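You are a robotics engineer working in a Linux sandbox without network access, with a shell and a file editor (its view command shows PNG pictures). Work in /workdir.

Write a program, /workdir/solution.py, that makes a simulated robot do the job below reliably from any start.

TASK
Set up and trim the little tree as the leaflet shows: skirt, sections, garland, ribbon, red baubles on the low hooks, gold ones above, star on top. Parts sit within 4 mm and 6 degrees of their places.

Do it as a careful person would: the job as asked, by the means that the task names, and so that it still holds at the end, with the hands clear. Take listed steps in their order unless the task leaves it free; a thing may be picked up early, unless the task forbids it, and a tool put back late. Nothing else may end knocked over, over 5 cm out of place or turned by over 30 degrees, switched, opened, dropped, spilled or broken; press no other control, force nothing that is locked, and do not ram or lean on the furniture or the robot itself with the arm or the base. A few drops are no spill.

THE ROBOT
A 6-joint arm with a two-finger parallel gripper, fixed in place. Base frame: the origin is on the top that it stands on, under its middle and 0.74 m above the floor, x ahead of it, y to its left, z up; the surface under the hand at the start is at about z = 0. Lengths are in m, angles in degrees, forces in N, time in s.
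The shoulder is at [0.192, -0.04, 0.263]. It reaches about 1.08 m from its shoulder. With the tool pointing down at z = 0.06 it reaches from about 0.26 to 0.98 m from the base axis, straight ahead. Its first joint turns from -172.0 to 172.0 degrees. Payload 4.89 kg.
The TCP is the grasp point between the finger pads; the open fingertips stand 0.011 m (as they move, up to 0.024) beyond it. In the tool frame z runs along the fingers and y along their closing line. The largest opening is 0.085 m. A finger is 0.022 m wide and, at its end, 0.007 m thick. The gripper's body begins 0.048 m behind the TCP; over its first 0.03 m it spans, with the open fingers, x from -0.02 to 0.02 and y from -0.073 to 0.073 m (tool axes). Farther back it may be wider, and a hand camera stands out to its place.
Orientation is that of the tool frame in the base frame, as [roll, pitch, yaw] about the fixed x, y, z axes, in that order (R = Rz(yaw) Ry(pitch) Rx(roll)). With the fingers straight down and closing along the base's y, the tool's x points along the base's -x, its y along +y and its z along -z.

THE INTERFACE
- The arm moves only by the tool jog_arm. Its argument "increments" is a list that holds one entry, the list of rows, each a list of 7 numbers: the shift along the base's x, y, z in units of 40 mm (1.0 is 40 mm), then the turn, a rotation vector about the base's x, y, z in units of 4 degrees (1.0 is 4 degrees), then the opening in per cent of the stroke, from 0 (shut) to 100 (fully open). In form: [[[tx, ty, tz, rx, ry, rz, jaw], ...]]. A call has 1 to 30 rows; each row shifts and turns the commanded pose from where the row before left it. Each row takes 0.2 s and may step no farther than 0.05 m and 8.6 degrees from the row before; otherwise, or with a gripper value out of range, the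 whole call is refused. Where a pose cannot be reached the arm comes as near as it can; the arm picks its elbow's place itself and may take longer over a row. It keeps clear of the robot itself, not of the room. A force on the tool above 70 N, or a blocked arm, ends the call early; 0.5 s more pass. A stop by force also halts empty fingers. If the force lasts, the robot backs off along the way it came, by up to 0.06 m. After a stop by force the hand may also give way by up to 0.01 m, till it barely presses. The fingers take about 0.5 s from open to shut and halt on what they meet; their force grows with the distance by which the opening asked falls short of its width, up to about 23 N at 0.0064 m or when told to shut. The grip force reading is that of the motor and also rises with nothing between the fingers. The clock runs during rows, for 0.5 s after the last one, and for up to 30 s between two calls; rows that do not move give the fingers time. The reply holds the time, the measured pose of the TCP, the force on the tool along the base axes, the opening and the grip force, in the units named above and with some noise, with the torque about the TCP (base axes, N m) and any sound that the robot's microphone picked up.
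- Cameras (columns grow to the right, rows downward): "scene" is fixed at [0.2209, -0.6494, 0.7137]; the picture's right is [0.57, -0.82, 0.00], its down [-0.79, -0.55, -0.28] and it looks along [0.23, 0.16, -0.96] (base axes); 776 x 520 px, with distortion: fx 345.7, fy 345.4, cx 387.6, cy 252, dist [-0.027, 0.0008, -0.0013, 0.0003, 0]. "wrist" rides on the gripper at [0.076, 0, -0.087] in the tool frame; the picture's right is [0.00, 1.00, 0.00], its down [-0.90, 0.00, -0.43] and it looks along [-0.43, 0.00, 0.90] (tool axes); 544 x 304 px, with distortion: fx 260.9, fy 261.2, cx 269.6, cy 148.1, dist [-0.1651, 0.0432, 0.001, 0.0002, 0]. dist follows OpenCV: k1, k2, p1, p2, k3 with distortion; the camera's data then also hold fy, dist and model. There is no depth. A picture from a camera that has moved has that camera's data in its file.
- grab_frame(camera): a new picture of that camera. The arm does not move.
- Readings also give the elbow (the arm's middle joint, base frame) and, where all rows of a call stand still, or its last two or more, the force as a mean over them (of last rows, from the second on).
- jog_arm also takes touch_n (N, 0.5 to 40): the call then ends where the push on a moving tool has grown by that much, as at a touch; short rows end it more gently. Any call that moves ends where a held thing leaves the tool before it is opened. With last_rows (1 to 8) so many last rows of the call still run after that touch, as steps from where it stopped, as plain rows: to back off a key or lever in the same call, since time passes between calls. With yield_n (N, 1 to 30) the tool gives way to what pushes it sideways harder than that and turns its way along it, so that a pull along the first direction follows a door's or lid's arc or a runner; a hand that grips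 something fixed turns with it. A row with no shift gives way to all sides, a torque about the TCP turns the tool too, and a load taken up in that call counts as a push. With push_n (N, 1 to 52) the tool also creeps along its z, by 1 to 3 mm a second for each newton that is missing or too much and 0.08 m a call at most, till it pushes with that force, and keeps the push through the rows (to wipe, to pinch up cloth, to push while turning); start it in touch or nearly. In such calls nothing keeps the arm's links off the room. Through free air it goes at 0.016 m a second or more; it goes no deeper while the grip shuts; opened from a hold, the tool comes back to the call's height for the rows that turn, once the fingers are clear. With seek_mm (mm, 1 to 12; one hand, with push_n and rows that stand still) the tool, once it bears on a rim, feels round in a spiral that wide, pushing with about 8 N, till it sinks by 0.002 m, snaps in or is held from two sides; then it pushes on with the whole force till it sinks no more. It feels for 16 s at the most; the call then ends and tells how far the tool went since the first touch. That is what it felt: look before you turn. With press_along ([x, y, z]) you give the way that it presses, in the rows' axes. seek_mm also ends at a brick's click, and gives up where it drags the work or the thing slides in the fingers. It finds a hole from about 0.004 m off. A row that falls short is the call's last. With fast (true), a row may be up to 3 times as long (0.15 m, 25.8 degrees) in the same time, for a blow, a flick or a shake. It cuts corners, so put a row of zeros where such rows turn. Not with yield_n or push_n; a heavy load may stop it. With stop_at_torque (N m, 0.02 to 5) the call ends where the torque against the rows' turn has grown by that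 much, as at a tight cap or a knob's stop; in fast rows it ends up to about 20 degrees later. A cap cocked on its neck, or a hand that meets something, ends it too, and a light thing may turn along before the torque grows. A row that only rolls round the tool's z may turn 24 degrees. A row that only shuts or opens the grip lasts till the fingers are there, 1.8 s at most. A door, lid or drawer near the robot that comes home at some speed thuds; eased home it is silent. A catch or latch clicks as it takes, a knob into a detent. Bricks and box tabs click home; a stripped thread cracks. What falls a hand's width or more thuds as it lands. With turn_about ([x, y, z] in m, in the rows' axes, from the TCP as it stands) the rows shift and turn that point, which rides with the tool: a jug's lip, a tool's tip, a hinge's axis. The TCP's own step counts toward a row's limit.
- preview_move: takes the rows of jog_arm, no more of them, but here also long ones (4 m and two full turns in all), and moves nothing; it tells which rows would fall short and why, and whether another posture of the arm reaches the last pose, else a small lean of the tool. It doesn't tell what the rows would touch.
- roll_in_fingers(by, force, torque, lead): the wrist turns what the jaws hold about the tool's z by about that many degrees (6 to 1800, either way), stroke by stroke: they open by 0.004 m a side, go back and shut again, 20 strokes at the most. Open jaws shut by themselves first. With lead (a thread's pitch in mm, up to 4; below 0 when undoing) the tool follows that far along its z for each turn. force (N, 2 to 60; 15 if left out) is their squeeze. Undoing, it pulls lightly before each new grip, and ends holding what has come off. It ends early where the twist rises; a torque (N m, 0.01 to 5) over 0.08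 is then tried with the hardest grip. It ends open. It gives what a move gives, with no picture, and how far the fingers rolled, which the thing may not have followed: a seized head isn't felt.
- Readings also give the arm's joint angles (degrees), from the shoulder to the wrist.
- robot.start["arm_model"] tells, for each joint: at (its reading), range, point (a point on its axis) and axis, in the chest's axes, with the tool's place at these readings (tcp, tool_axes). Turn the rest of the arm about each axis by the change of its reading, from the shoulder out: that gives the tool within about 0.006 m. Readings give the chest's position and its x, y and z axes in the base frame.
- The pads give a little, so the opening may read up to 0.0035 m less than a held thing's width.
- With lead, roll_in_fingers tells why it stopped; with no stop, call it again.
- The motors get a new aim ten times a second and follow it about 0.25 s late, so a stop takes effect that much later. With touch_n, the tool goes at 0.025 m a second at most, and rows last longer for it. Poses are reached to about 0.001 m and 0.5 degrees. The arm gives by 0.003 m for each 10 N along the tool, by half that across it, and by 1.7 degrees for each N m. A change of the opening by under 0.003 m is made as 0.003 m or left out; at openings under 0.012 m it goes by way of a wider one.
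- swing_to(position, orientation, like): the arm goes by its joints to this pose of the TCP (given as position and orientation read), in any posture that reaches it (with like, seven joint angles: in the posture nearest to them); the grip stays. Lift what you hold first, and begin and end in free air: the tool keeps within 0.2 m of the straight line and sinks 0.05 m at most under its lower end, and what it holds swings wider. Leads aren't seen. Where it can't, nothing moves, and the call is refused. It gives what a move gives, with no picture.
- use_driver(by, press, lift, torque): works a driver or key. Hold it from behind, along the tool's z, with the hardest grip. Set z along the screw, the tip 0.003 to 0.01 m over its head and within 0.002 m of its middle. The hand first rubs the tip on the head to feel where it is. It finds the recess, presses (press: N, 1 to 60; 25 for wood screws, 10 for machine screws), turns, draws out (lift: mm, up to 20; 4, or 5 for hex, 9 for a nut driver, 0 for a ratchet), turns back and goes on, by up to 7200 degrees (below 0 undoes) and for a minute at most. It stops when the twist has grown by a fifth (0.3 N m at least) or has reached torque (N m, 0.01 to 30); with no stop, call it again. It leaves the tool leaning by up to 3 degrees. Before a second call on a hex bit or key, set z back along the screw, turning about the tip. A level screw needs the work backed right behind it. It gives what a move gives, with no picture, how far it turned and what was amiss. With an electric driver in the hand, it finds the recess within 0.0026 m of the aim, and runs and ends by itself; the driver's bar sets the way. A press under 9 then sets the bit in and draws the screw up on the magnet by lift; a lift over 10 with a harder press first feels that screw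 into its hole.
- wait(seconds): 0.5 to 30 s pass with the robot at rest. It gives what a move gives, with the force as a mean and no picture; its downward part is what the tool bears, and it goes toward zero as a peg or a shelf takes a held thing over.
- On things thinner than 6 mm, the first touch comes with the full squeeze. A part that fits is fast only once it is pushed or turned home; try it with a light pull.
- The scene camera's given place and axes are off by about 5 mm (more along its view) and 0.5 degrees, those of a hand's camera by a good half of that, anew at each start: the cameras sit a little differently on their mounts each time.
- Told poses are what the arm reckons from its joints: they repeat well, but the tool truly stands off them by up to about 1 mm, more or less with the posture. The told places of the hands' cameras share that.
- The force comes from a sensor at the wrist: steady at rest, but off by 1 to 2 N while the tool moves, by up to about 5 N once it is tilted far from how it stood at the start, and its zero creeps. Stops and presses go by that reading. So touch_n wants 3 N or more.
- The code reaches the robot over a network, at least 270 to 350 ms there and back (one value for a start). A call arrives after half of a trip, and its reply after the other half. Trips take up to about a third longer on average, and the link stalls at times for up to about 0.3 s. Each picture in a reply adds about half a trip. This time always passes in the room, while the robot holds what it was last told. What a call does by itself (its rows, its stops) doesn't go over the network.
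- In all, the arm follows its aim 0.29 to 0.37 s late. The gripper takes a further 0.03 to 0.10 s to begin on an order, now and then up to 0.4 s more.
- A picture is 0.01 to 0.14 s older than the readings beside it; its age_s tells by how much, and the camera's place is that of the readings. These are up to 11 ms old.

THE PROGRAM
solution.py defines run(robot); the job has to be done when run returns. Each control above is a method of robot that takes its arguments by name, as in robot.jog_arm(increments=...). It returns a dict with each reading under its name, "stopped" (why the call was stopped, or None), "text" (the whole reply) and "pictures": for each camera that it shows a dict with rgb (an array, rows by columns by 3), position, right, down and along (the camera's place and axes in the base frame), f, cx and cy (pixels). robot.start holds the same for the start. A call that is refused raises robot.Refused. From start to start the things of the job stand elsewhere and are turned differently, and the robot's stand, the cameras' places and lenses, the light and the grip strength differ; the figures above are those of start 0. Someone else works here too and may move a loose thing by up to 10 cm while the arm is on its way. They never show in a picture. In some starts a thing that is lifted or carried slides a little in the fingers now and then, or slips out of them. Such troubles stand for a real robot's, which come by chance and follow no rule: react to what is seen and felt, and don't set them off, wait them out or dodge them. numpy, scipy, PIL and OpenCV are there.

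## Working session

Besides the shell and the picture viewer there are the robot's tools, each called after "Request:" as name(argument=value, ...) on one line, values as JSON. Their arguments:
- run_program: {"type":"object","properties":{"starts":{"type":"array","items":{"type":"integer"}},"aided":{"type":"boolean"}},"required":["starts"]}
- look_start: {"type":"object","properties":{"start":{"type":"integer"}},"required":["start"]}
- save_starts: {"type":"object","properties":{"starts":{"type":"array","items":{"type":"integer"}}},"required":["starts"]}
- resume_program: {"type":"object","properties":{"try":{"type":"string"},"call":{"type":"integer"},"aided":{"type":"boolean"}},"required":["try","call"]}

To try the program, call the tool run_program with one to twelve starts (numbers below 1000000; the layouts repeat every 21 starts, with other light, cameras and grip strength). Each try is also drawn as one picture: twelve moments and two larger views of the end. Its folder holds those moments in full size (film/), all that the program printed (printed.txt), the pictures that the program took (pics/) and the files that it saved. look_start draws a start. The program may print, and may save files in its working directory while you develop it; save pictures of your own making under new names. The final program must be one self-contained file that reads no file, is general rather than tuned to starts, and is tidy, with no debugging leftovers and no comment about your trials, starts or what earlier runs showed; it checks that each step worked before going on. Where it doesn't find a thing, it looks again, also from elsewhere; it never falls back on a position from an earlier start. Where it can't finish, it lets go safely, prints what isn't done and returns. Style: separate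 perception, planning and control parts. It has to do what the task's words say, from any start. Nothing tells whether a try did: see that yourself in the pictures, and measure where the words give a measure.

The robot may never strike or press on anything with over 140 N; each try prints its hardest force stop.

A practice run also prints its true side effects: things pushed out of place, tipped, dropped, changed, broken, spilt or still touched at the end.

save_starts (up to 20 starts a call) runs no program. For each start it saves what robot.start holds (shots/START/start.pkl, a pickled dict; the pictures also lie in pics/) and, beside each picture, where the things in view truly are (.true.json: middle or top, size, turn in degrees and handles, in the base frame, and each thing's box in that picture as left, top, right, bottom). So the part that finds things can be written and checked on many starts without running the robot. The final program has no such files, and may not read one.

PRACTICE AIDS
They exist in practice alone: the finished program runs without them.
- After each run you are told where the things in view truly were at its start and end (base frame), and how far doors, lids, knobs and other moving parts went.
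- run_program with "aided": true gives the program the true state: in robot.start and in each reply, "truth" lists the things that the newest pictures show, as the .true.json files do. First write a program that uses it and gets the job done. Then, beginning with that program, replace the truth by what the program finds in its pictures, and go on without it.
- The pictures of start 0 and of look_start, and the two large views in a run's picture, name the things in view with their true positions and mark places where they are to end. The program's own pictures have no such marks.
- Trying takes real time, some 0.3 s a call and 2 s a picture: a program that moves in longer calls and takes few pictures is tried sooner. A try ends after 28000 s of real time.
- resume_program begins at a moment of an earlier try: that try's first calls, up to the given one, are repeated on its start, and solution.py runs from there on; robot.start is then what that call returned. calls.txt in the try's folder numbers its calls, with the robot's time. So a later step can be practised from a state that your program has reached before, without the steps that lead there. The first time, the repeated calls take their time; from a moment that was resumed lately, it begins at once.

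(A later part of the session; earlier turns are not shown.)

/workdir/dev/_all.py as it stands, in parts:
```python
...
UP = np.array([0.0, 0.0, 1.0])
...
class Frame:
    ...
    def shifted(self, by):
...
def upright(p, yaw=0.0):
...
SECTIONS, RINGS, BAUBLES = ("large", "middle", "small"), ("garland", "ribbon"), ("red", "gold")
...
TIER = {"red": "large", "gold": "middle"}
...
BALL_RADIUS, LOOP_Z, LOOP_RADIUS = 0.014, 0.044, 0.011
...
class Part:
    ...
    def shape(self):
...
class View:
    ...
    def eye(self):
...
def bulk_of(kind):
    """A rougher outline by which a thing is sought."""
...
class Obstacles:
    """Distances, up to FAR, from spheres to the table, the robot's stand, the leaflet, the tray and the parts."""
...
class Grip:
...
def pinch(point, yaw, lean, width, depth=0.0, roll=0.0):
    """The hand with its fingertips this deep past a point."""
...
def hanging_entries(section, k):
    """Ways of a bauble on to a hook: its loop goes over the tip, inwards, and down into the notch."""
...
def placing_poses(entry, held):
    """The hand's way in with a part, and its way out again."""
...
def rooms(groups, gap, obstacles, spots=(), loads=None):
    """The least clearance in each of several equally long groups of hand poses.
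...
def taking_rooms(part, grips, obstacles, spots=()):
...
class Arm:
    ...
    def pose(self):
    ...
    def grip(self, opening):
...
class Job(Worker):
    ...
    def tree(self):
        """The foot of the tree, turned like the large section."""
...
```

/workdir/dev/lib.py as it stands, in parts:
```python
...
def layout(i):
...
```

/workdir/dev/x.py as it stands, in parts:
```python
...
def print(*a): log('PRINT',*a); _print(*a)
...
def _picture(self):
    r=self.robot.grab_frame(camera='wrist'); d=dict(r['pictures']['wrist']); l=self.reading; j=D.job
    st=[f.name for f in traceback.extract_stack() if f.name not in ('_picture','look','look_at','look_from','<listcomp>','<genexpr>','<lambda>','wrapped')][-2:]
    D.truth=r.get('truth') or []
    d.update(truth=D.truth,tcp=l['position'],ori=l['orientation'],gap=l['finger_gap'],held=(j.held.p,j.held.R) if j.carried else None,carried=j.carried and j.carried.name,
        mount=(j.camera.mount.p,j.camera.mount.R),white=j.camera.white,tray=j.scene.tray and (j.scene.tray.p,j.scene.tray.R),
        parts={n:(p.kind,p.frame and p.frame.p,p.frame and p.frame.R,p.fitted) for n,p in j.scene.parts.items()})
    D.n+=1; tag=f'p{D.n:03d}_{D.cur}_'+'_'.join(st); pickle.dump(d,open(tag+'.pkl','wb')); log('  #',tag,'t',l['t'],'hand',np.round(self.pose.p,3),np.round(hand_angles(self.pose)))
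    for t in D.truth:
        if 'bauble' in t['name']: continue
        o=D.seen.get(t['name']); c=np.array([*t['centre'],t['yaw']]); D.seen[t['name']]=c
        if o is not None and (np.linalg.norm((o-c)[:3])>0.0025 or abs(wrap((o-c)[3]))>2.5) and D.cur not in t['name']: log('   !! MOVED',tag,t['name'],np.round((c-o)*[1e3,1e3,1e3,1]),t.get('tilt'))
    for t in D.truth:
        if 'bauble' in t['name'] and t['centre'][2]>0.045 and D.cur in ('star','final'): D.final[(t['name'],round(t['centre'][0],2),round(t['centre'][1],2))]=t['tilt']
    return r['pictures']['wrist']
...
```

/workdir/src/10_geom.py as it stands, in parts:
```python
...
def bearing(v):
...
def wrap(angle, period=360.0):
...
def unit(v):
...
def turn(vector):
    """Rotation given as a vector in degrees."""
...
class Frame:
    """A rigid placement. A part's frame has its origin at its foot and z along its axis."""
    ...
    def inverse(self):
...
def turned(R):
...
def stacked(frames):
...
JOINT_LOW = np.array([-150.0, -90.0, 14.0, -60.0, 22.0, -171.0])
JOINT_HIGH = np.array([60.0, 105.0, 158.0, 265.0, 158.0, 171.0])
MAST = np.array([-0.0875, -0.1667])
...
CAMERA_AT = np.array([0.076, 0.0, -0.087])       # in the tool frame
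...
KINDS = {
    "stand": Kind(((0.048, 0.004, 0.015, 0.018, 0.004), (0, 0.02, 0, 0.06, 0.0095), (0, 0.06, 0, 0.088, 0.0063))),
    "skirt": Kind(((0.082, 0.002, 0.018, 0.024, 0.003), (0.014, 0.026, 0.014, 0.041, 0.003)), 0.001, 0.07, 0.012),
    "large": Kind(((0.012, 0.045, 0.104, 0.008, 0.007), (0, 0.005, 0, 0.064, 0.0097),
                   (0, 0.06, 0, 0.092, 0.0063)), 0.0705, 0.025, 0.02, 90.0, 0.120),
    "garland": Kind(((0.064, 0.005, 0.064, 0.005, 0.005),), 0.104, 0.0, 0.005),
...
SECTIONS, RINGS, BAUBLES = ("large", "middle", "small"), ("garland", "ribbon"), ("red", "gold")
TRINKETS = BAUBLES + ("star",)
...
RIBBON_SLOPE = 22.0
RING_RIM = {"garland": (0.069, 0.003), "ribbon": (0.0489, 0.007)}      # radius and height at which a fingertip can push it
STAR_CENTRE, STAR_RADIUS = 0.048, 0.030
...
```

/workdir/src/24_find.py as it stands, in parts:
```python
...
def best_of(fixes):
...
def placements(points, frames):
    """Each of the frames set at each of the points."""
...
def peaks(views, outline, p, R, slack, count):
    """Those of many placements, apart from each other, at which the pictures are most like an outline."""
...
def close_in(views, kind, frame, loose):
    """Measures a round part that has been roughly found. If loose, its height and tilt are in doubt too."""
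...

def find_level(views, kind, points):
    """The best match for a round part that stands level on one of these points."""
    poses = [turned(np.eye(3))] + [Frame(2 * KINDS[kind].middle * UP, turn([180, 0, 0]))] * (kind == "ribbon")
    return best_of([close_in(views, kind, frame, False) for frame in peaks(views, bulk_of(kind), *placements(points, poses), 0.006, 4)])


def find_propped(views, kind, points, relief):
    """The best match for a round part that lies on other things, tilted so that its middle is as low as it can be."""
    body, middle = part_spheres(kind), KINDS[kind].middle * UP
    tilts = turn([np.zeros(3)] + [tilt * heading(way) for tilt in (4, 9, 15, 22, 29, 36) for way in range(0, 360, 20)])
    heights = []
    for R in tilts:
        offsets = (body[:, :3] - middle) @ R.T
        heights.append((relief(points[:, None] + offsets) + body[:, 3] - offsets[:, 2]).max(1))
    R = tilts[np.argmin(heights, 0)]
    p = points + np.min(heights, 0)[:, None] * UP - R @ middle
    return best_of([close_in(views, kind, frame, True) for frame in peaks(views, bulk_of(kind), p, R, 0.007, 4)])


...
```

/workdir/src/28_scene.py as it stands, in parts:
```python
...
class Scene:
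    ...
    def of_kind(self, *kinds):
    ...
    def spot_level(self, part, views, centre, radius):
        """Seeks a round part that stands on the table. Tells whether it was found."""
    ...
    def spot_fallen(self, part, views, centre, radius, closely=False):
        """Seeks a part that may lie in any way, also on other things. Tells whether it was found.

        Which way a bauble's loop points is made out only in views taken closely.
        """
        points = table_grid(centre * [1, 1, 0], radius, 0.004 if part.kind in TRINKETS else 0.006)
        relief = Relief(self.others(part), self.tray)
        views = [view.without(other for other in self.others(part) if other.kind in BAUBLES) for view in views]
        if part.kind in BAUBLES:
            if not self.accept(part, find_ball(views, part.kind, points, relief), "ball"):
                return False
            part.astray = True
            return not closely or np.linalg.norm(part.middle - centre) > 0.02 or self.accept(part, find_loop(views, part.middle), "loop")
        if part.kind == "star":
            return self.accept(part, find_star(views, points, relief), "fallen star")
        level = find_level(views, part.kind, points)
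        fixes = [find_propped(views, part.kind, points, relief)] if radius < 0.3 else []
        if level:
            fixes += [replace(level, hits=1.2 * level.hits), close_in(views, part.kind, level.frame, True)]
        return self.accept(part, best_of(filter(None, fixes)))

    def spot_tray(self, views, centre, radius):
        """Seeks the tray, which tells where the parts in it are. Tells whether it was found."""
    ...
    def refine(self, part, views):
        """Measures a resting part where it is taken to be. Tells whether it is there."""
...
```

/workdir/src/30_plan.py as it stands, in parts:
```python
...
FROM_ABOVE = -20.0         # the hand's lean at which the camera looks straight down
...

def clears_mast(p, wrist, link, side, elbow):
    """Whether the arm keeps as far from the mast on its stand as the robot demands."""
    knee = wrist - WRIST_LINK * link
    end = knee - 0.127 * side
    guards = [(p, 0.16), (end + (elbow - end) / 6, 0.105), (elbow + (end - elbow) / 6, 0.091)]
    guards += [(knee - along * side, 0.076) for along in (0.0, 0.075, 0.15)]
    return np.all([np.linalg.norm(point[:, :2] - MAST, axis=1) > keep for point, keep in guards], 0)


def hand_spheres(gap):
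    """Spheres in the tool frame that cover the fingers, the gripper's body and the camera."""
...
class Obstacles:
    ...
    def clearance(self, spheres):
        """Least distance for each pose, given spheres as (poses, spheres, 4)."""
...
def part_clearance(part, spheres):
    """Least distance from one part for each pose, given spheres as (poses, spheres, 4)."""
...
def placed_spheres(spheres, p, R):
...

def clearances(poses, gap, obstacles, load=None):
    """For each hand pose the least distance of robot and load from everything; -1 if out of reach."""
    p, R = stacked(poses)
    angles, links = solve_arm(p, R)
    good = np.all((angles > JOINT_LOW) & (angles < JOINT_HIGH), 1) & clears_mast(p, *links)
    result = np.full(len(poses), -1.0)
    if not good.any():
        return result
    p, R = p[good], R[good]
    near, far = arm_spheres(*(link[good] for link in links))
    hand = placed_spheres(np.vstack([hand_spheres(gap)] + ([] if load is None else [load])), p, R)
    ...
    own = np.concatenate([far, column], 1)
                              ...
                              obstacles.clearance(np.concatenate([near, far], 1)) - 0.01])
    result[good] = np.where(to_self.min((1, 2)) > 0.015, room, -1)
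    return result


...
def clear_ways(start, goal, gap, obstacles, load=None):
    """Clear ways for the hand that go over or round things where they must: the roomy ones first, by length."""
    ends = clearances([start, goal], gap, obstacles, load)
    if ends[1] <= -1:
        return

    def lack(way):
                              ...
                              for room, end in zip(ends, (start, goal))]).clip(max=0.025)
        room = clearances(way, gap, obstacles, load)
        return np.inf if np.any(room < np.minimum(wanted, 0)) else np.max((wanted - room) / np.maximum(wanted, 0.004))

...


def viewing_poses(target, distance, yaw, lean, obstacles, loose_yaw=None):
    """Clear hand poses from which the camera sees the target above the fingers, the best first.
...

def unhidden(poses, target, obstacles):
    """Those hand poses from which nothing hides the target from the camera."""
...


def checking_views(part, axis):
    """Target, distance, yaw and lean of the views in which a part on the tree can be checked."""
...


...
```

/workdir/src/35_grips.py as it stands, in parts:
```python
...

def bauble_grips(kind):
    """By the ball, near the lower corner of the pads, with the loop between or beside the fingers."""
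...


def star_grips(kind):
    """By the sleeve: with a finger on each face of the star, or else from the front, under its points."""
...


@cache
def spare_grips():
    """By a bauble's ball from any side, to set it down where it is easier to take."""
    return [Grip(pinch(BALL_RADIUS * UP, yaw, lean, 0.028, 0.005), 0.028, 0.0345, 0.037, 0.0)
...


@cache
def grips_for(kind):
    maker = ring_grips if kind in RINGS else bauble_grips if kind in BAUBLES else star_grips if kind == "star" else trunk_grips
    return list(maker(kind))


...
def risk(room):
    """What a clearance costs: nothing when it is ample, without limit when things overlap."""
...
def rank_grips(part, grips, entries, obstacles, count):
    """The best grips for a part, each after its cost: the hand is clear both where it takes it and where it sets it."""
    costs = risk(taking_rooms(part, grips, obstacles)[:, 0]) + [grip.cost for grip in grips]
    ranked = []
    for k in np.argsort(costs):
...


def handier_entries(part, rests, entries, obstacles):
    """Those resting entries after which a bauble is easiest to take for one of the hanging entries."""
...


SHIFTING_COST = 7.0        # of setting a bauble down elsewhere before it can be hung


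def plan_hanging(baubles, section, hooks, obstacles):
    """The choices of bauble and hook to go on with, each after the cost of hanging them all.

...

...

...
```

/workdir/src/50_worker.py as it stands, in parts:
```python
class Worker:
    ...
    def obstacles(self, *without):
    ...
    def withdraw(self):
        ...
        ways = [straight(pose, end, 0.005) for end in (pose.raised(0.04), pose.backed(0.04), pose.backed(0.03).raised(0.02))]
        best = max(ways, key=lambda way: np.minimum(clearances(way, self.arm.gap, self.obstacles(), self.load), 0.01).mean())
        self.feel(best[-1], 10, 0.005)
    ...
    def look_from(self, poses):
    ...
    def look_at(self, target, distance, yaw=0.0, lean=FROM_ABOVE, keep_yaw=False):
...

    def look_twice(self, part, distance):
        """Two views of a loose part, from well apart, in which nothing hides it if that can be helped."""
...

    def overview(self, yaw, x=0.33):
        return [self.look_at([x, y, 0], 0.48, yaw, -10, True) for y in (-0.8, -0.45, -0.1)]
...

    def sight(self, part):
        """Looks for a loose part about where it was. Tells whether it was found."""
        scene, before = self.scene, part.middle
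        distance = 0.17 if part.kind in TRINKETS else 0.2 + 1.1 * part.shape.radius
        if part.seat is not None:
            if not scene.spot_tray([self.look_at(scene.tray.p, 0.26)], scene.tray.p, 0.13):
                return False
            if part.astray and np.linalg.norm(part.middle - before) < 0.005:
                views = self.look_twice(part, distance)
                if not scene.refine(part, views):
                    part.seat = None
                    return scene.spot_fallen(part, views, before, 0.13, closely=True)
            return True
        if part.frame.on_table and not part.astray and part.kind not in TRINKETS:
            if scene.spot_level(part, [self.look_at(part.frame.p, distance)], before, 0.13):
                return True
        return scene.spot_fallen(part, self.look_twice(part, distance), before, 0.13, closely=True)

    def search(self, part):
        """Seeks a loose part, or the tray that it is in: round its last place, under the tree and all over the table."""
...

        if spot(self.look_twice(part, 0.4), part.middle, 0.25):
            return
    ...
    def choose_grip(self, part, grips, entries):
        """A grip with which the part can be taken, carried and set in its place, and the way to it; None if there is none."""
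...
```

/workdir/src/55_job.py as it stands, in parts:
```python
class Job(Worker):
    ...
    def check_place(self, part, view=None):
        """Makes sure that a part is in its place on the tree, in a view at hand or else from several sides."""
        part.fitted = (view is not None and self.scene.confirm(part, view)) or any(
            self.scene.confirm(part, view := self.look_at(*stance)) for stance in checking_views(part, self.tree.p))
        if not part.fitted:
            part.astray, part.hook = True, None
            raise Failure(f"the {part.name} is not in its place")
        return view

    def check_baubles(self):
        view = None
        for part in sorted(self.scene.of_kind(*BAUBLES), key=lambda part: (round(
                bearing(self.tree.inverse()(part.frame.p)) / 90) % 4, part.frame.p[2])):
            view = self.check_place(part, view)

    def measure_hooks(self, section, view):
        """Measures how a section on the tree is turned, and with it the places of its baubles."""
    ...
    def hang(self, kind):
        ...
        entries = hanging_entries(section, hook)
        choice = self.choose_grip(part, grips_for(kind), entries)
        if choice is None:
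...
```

View /workdir/view/a.png

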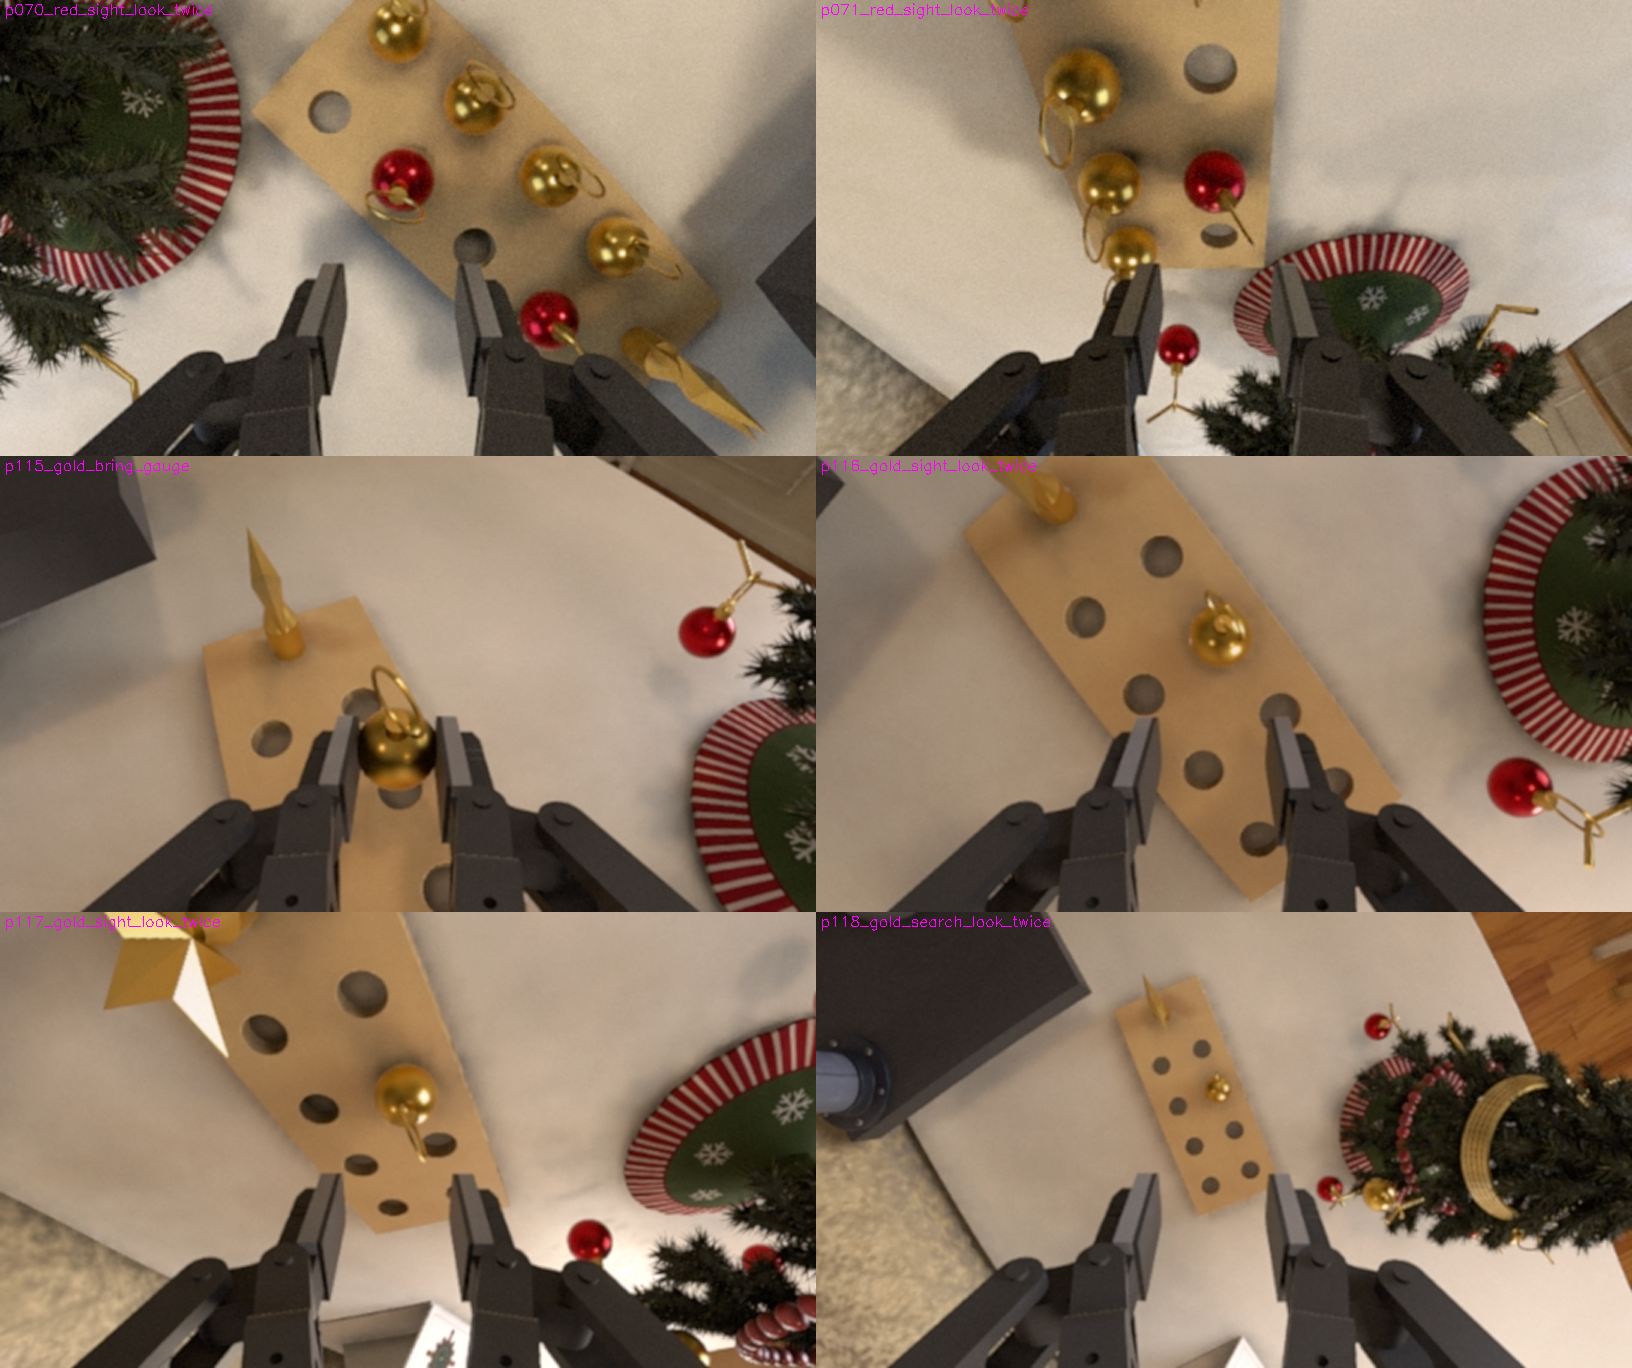

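```bash
cd /workdir && cat > dev/t2.py <<'E'
exec(open('/workdir/dev/lib.py').read())
import sys
def G(rolls=(0,)):
    out=[]
    for lean,yaw,roll in product((0,13,20,26,33,41,49,57,65,-13,-20,-26,-33,-41,-49,-57,-65),np.arange(0,360,7.5),rolls):
        hand=pinch(BALL_RADIUS*UP,yaw,lean,0.028,0.004,roll)
        out.append(((lean,yaw,roll),Grip(hand.shifted(-0.004*np.sign(lean)*hand.R[:,0]),0.028,0.0345,0.037,0)))
    return out
A=G((0,8,-8)); grips=[g for _,g in A]
own=part_clearance
for i,yaw,nm,gone in ((6,0,'gold 4','r1 r2 r3 r4 g1 g2 g3'),(9,0,'red 1','r2 r3 r4'),(14,10,'red 1','r2 r3 r4'),(19,80,'red 1','r2 r3 r4'),(19,80,'gold 1','r1 r2 r3 r4 g2 g3 g4'),(14,10,'gold 1','r1 r2 r3 r4 g2 g3 g4'),(4,70,'gold 4','r1 r2 r3 r4 g1 g2 g3')):
    P,tray=layout(i); leaf=upright([0.11,-0.76,0]); tree=upright(P['stand'].frame.p*[1,1,0],yaw)
    for k in ('skirt',)+SECTIONS+RINGS: P[k].frame=tree@upright(P[k].shape.seat*UP)
    p=P[nm]
    ob=Obstacles([q for q in P.values() if q is not p and q.name[0]+q.name[-1] not in gone.split()],tray,leaf)
    t=taking_rooms(p,grips,ob)[:,0]
    ok=np.flatnonzero(t>-0.002); print(i,nm,'take ok',len(ok))
    for h in range(4):
        E=hanging_entries(P[TIER[p.kind]],h); res=[]
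        for k in ok:
            g=grips[k]; r=rooms([placing_poses(e,g.held) for e in E],g.release,ob).max(); res.append((min(r,t[k]),A[k][0],t[k],r))
        res.sort(key=lambda x:-x[0]); print('   hook',h,'; '.join('%d/%.0f/%d %.1f,%.1f'%(*a,1000*x,1000*y) for _,a,x,y in res[:3]),'| no roll',next(('%d/%.0f %.1f,%.1f'%(*a[:2],1000*x,1000*y) for _,a,x,y in res if a[2]==0),None))
E
time python3 dev/t2.py
```

```text
6 gold 4 take ok 466
   hook 0 13/90/0 5.2,-0.0; 33/240/8 -0.8,-0.2; -33/60/-8 -0.8,-0.2 | no roll 13/90 5.2,-0.0
   hook 1 13/90/0 5.2,-0.0; 33/240/8 -0.8,-0.2; -33/60/-8 -0.8,-0.2 | no roll 13/90 5.2,-0.0
   hook 2 13/90/0 5.2,-0.0; 33/240/8 -0.8,-0.2; -33/60/-8 -0.8,-0.2 | no roll 13/90 5.2,-0.0
   hook 3 13/90/0 5.2,-0.0; 33/240/8 -0.8,-0.2; -33/60/-8 -0.8,-0.2 | no roll 13/90 5.2,-0.0
9 red 1 take ok 265
   hook 0 -33/270/8 1.1,6.1; 33/90/-8 1.1,6.1; -41/120/8 0.7,4.6 | no roll -33/285 -1.9,2.9
   hook 1 -26/262/8 1.5,4.4; 26/82/-8 1.5,4.4; -26/270/8 1.4,5.1 | no roll 26/98 0.2,4.6
   hook 2 -26/270/8 1.4,5.1; 26/90/-8 1.4,4.9; -20/255/8 1.9,-0.7 | no roll -33/128 -1.7,-3.3
   hook 3 -26/262/8 1.5,4.4; 26/82/-8 1.5,4.4; -26/270/8 1.4,5.1 | no roll -26/278 0.2,4.7
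14 red 1 take ok 65
   hook 0 -57/135/0 3.0,5.1; -65/128/0 2.8,8.9; -65/135/0 1.8,7.5 | no roll -57/135 3.0,5.1
   hook 1 33/52/8 -1.9,-6.0; -33/232/-8 -1.9,-6.0; 26/0/8 -2.0,-13.8 | no roll 33/345 -0.3,-14.7
   hook 2 26/0/8 -2.0,-13.8; 33/352/8 -0.6,-13.9; 41/330/-8 -1.1,-14.1 | no roll -41/158 -1.2,-14.8
   hook 3 33/52/8 -1.9,-6.0; -33/232/-8 -1.9,-6.0; 41/330/8 -0.1,-9.8 | no roll 41/330 -0.8,-13.7
19 red 1 take ok 55
   hook 0 20/68/-8 1.9,-2.4; 26/68/8 1.5,-2.5; -26/248/-8 1.5,-2.5 | no roll 26/52 1.0,-7.5
   hook 1 20/68/-8 1.9,-2.4; 20/60/-8 1.9,-4.3; -20/262/-8 -0.7,-5.8 | no roll 20/75 0.8,-7.9
   hook 2 20/68/-8 1.9,-2.4; 26/68/8 1.5,-2.5; -26/248/-8 1.5,-2.5 | no roll 26/52 1.0,-7.5
   hook 3 26/68/8 1.5,-2.5; -26/248/-8 1.5,-2.5; -20/248/-8 0.8,-7.3 | no roll 26/52 1.0,-7.5
19 gold 1 take ok 377
   hook 0 20/82/-8 1.9,2.4; 20/98/-8 1.9,2.4; 20/278/-8 1.9,2.4 | no roll 13/90 5.2,-0.0
   hook 1 20/82/-8 1.9,2.4; 20/98/-8 1.9,2.4; 20/278/-8 1.9,2.4 | no roll 13/90 5.2,-0.0
   hook 2 20/82/-8 1.9,2.4; 20/98/-8 1.9,2.4; 20/278/-8 1.9,2.4 | no roll 13/90 5.2,-0.0
   hook 3 20/82/-8 1.9,2.4; -20/82/8 1.9,1.8; -20/262/8 1.9,1.8 | no roll 13/90 5.2,-0.0
14 gold 1 take ok 123
   hook 0 26/75/-8 1.5,2.8; -26/262/8 1.5,4.7; 26/82/-8 1.5,4.7 | no roll 20/75 3.1,-1.4
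   hook 1 26/75/-8 1.5,2.8; 26/82/-8 1.5,4.7; 20/82/8 1.1,2.4 | no roll 20/75 3.1,-1.4
   hook 2 26/75/-8 1.5,2.8; -26/262/8 1.5,4.7; 26/82/-8 1.5,4.7 | no roll 20/75 3.1,-1.4
   hook 3 26/75/-8 1.5,2.8; -26/262/8 1.5,4.7; 26/82/-8 1.5,4.7 | no roll 20/75 3.1,-1.4
4 gold 4 take ok 221
   hook 0 41/232/0 3.6,2.7; -41/52/0 3.6,2.7; 41/240/0 1.0,4.6 | no roll 41/232 3.6,2.7
   hook 1 -41/52/0 3.6,2.7; 41/232/0 3.6,2.7; 41/240/0 1.0,4.6 | no roll -41/52 3.6,2.7
   hook 2 -41/52/0 3.6,2.7; 41/232/0 3.6,2.7; 41/240/0 1.0,4.6 | no roll -41/52 3.6,2.7
   hook 3 -41/52/0 3.6,2.7; -41/60/0 1.0,4.6; 41/240/8 0.7,5.1 | no roll -41/52 3.6,2.7
real	0m17.664s
user	0m20.487s
sys	0m1.023s
```

```bash
cd /workdir && grep -B9 -A3 "held up" runs/024_start19/log.txt | sed -e 's/  */ /g'| cut -c1-170; python3 - <<'E'
def sub(path, old, new, count=1):
    s=open(path).read()
    assert s.count(old)>=1, (path, old)
    open(path,'w').write(s.replace(old,new,count))
def cut(path, start, end, new=''):
    s=open(path).read(); a=s.index(start); b=s.index(end,a) if end else len(s)
    open(path,'w').write(s[:a]+new+s[b:])
P='src/30_plan.py'; G='src/35_grips.py'; W='src/50_worker.py'; J='src/55_job.py'; F='src/24_find.py'; S='src/28_scene.py'
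# mast margin
sub(P,'''def clears_mast(p, wrist, link, side, elbow):
    """Whether the arm keeps as far from the mast on its stand as the robot demands."""''','''def mast_room(p, wrist, link, side, elbow):
    """How much further the arm keeps from the mast on its stand than the robot demands."""''')
sub(P,'np.all([np.linalg.norm(point[:, :2] - MAST, axis=1) > keep for point, keep in guards], 0)','np.min([np.linalg.norm(point[:, :2] - MAST, axis=1) - keep for point, keep in guards], 0)')
sub(P,'''def clearances(poses, gap, obstacles, load=None):
    """For each hand pose the least distance of robot and load from everything; -1 if out of reach."""''','''def clearances(poses, gap, obstacles, load=None, passing=False):
    """For each hand pose the least distance of robot and load from everything; -1 if out of reach.

    Poses that are only passed through may come nearer to the arm's own limits.
    """''')
sub(P,'''    good = np.all((angles > JOINT_LOW) & (angles < JOINT_HIGH), 1) & clears_mast(p, *links)
''','''    ease = 0.005 if passing else -0.007
    good = np.all((angles > JOINT_LOW) & (angles < JOINT_HIGH), 1) & (mast_room(p, *links) + ease > 0)
''')
sub(P,'to_self.min((1, 2)) > 0.015','to_self.min((1, 2)) > 0.015 - 0.004 * passing')
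sub(P,'clearances([start, goal], gap, obstacles, load)','clearances([start, goal], gap, obstacles, load, True)')
sub(P,'room = clearances(way, gap, obstacles, load)','room = clearances(way, gap, obstacles, load, True)')
sub(P,'''    ease = 0.005 if passing else -0.007
    good = np.all((angles > JOINT_LOW) & (angles < JOINT_HIGH), 1) & (mast_room(p, *links) + ease > 0)
''','''    good = np.all((angles > JOINT_LOW) & (angles < JOINT_HIGH), 1) & (mast_room(p, *links) > (0.0 if passing else 0.008))
''')
sub(W,'self.obstacles(), self.load), 0.01).mean())','self.obstacles(), self.load, True), 0.01).mean())')
cut(P,'def unhidden','def checking_views','''def slanting_poses(target, distance, yaw, obstacles, blinds):
    """Clear hand poses that look down aslant at a target, the best first: near this yaw, and with no blinds in the way."""
    poses = viewing_poses(target, distance, yaw, FROM_ABOVE, obstacles)
    if not poses:
        return []
    lines = unit(np.array([pose(CAMERA_AT) - target for pose in poses]))
    rays = target + lines[:, None] * np.arange(0.03, 0.2, 0.01)[:, None]
    hidden = blinds.clearance(np.concatenate([rays, np.zeros_like(rays[..., :1])], -1)) < 0.012
    costs = 100 * hidden + np.abs(np.degrees(np.arccos(lines[:, 2])) - 40) + [0.05 * abs(wrap(pose.yaw - yaw)) for pose in poses]
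    return [poses[k] for k in np.argsort(costs)]


''')
cut(W,'    def look_twice','    def overview','''    def look_round(self, part, distance, count):
        """Slanting views of a loose part from different sides."""
        poses, views = slanting_poses(part.middle, distance, self.arm.pose.yaw, self.obstacles(), self.obstacles(part)), []
        while len(views) < count:
            views.append(self.look_from(poses))
            poses = [pose for pose in poses if np.linalg.norm(pose(CAMERA_AT) - views[-1].eye.p) > 0.6 * distance]
        return views

''')
cut(W,'    def sight','    def search','''    def sight(self, part):
        """Looks for a loose part about where it was. Tells whether it was found."""
        scene, before = self.scene, part.middle
        distance = 0.17 if part.kind in TRINKETS else 0.2 + 1.1 * part.shape.radius
        if part.seat is not None:
            if not scene.spot_tray([self.look_at(scene.tray.p, 0.26)], scene.tray.p, 0.13):
                return False
            if not part.astray or np.linalg.norm(part.middle - before) > 0.005:
                return True
        elif not part.astray:
            if part.kind in TRINKETS or scene.spot_level(part, [self.look_at(part.frame.p, distance)], before, 0.13):
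                return True
        views = self.look_round(part, distance, 3)
        if part.seat is not None and scene.refine(part, views):
            return True
        part.seat = None
        return scene.spot_fallen(part, views, before, 0.13, closely=True)

''')
sub(W,'self.look_twice(part, 0.4)','self.look_round(part, 0.38, 2)')
# grips
cut(G,'def bauble_grips','def star_grips','''def ball_grip(centre, yaw, lean, roll, cost):
    """By a bauble's ball, near the lower corner of the pads."""
    hand = pinch(centre, yaw, lean, 0.028, 0.004, roll)
    return Grip(hand.shifted(-0.004 * np.sign(lean) * hand.R[:, 0]), 0.028, 0.0345, 0.037, cost)


def bauble_grips(kind):
    """With the loop between or beside the fingers."""
    for lean, askew, side in product((26, 33, 41, 49, -26, -33, -41, -49, -57, -65), (0, -15, 15, -30, 30, -45, 45), (90, -90)):
        yield ball_grip(BALL_RADIUS * UP, side + askew, lean, 0.0, 0.01 * abs(askew) + 0.3 * (lean < 0) + 0.004 * abs(abs(lean) - 35))


def spare_grips(part):
    """Many more grips for one bauble, from above whichever way it lies, that leave its loop untouched."""
    leans = (0, 13, 20, 26, 33, 41, 49, 57, 65)
    grips = [ball_grip(part.middle, yaw, lean, roll, 0.6 + 0.03 * abs(roll))
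             for lean, yaw, roll in product(np.unique([leans, np.negative(leans)]), np.arange(0, 360, 7.5), (0, 8, -8))]
    rooms = part_clearance(part, placed_spheres(hand_spheres(grips[0].width), *stacked([grip.hand for grip in grips])))
    return [replace(grip, hand=part.frame.inverse() @ grip.hand) for grip, room in zip(grips, rooms) if room > -0.001]


''')
cut(G,'@cache\ndef spare_grips','@cache\ndef grips_for')
sub(G,'def handier_entries','''EASY_COST, SHIFTING_COST = 3.3, 7.0        # of a grip with room to spare, and of setting a bauble down elsewhere first


def hanging_grips(part, entries, obstacles):
    """The grips with which a bauble is better hung at once than set down elsewhere first."""
    ranked = rank_grips(part, grips_for(part.kind), entries, obstacles, 10)
    if not ranked or ranked[0][0] > EASY_COST:
        ranked += rank_grips(part, spare_grips(part), entries, obstacles, 10)
    return [grip for cost, grip in ranked if cost < SHIFTING_COST]


def handier_entries''')
cut(G,'SHIFTING_COST = 7.0 ','def plan_hanging')
sub(G,'''    costs = risk(taking_rooms(part, grips, obstacles)[:, 0]) + [grip.cost for grip in grips]
''','''    costs = risk(taking_rooms(part, grips, obstacles)[:, 0]) + [grip.cost for grip in grips] if grips else []
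''')
sub(J,'self.choose_grip(part, grips_for(kind), entries)','self.choose_grip(part, hanging_grips(part, entries, self.obstacles(part)), entries)')
sub(J,'spare_grips()','spare_grips(part)')
cut(J,'    def check_baubles','    def measure_hooks','''    def check_baubles(self):
        for part in sorted(self.scene.of_kind(*BAUBLES), key=lambda part: bearing(part.frame.p - self.tree.p)):
            self.check_place(part)

''')
sub(J,'view := self.look_at(*stance)','self.look_at(*stance)')
sub(J,'''is not in its place")
        return view
''','''is not in its place")
''')
# ribbon upside down only when fallen
sub(F,'''def find_level(views, kind, points):
    """The best match for a round part that stands level on one of these points."""
    poses = [turned(np.eye(3))] + [Frame(2 * KINDS[kind].middle * UP, turn([180, 0, 0]))] * (kind == "ribbon")
''','''def find_level(views, kind, points):
    """The best match for a round part that stands level on one of these points."""
    poses = [turned(np.eye(3))]
''')
cut(F,'    poses = [turned(np.eye(3))]\n','\n\ndef find_propped','''    frames = peaks(views, bulk_of(kind), *placements(points, [turned(np.eye(3))]), 0.006, 4)
    return best_of([close_in(views, kind, frame, False) for frame in frames])
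''')
sub(S,'''        if level:
            fixes += [replace(level, hits=1.2 * level.hits), close_in(views, part.kind, level.frame, True)]
''','''        if level:
            fixes += [replace(level, hits=1.2 * level.hits), close_in(views, part.kind, level.frame, True)]
        if level and part.kind == "ribbon":
            fixes.append(close_in(views, part.kind, level.frame @ RIBBON_INVERTED, False))
''')
sub('src/10_geom.py','RING_RIM =','RIBBON_INVERTED = Frame(0.018 * UP, turn([180, 0, 0]))\nRING_RIM =')
sub('dev/x.py',"'look_from',","'look_from','look_round',")
E
dev/mk.sh dev/x.py
```

```text
 fix red OK 0.62/65 [ 0.2953 -0.5849 0.0219] yaw -8.9 tilt 0.2 err 1 1 -1 y-1 tilt 0/1 
== gold t 801.9 cpu 87
 # p090_gold_fit_hang t 807.6 hand [ 0.212 -0.449 0.269] [170. 5. -0.]
 fix middle OK 0.24/30 [ 0.3131 -0.4671 0.1447] yaw -8.5 tilt 0.0 err 1 -0 0 y0 tilt 0/0 
 # p091_gold_locate_sight t 811.1 hand [ 0.236 -0.297 0.152] [165. -20. 0.]
 fix tray OK 0.60/168 [ 0.1935 -0.286 -0. ] yaw 91.8 tilt 0.0 
 grip gold bauble 1 [105. 26. 0.] world [-163. 26. -0.]
 # p092_gold_take_close_on t 816.3 hand [ 0.15 -0.386 0.08 ] [-163. 26. -0.]
 fix gold OK 0.57/65 [ 0.1755 -0.3784 0.0055] yaw 93.0 tilt 7.7 err 2 -1 -1 y-1 tilt 8/7 
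PRINT Trouble: the hand was held up on its way.
 jog {'touch_n': 10} t 821.9 [0.153, -0.3838, 0.0868] left [ 0. -0.5 21.5] F [0.9, 0.7, 0.2] gap 0.0343 None
 # p093_gold_build_check_tree t 826.5 hand [ 0.358 -0.455 0.392] [-165. -20. 0.]
 fix large OK 0.71/43 [ 0.313 -0.4676 0.0701] yaw 81.3 tilt 0.0 err 1 -1 -0 y0 tilt 0/0 
```

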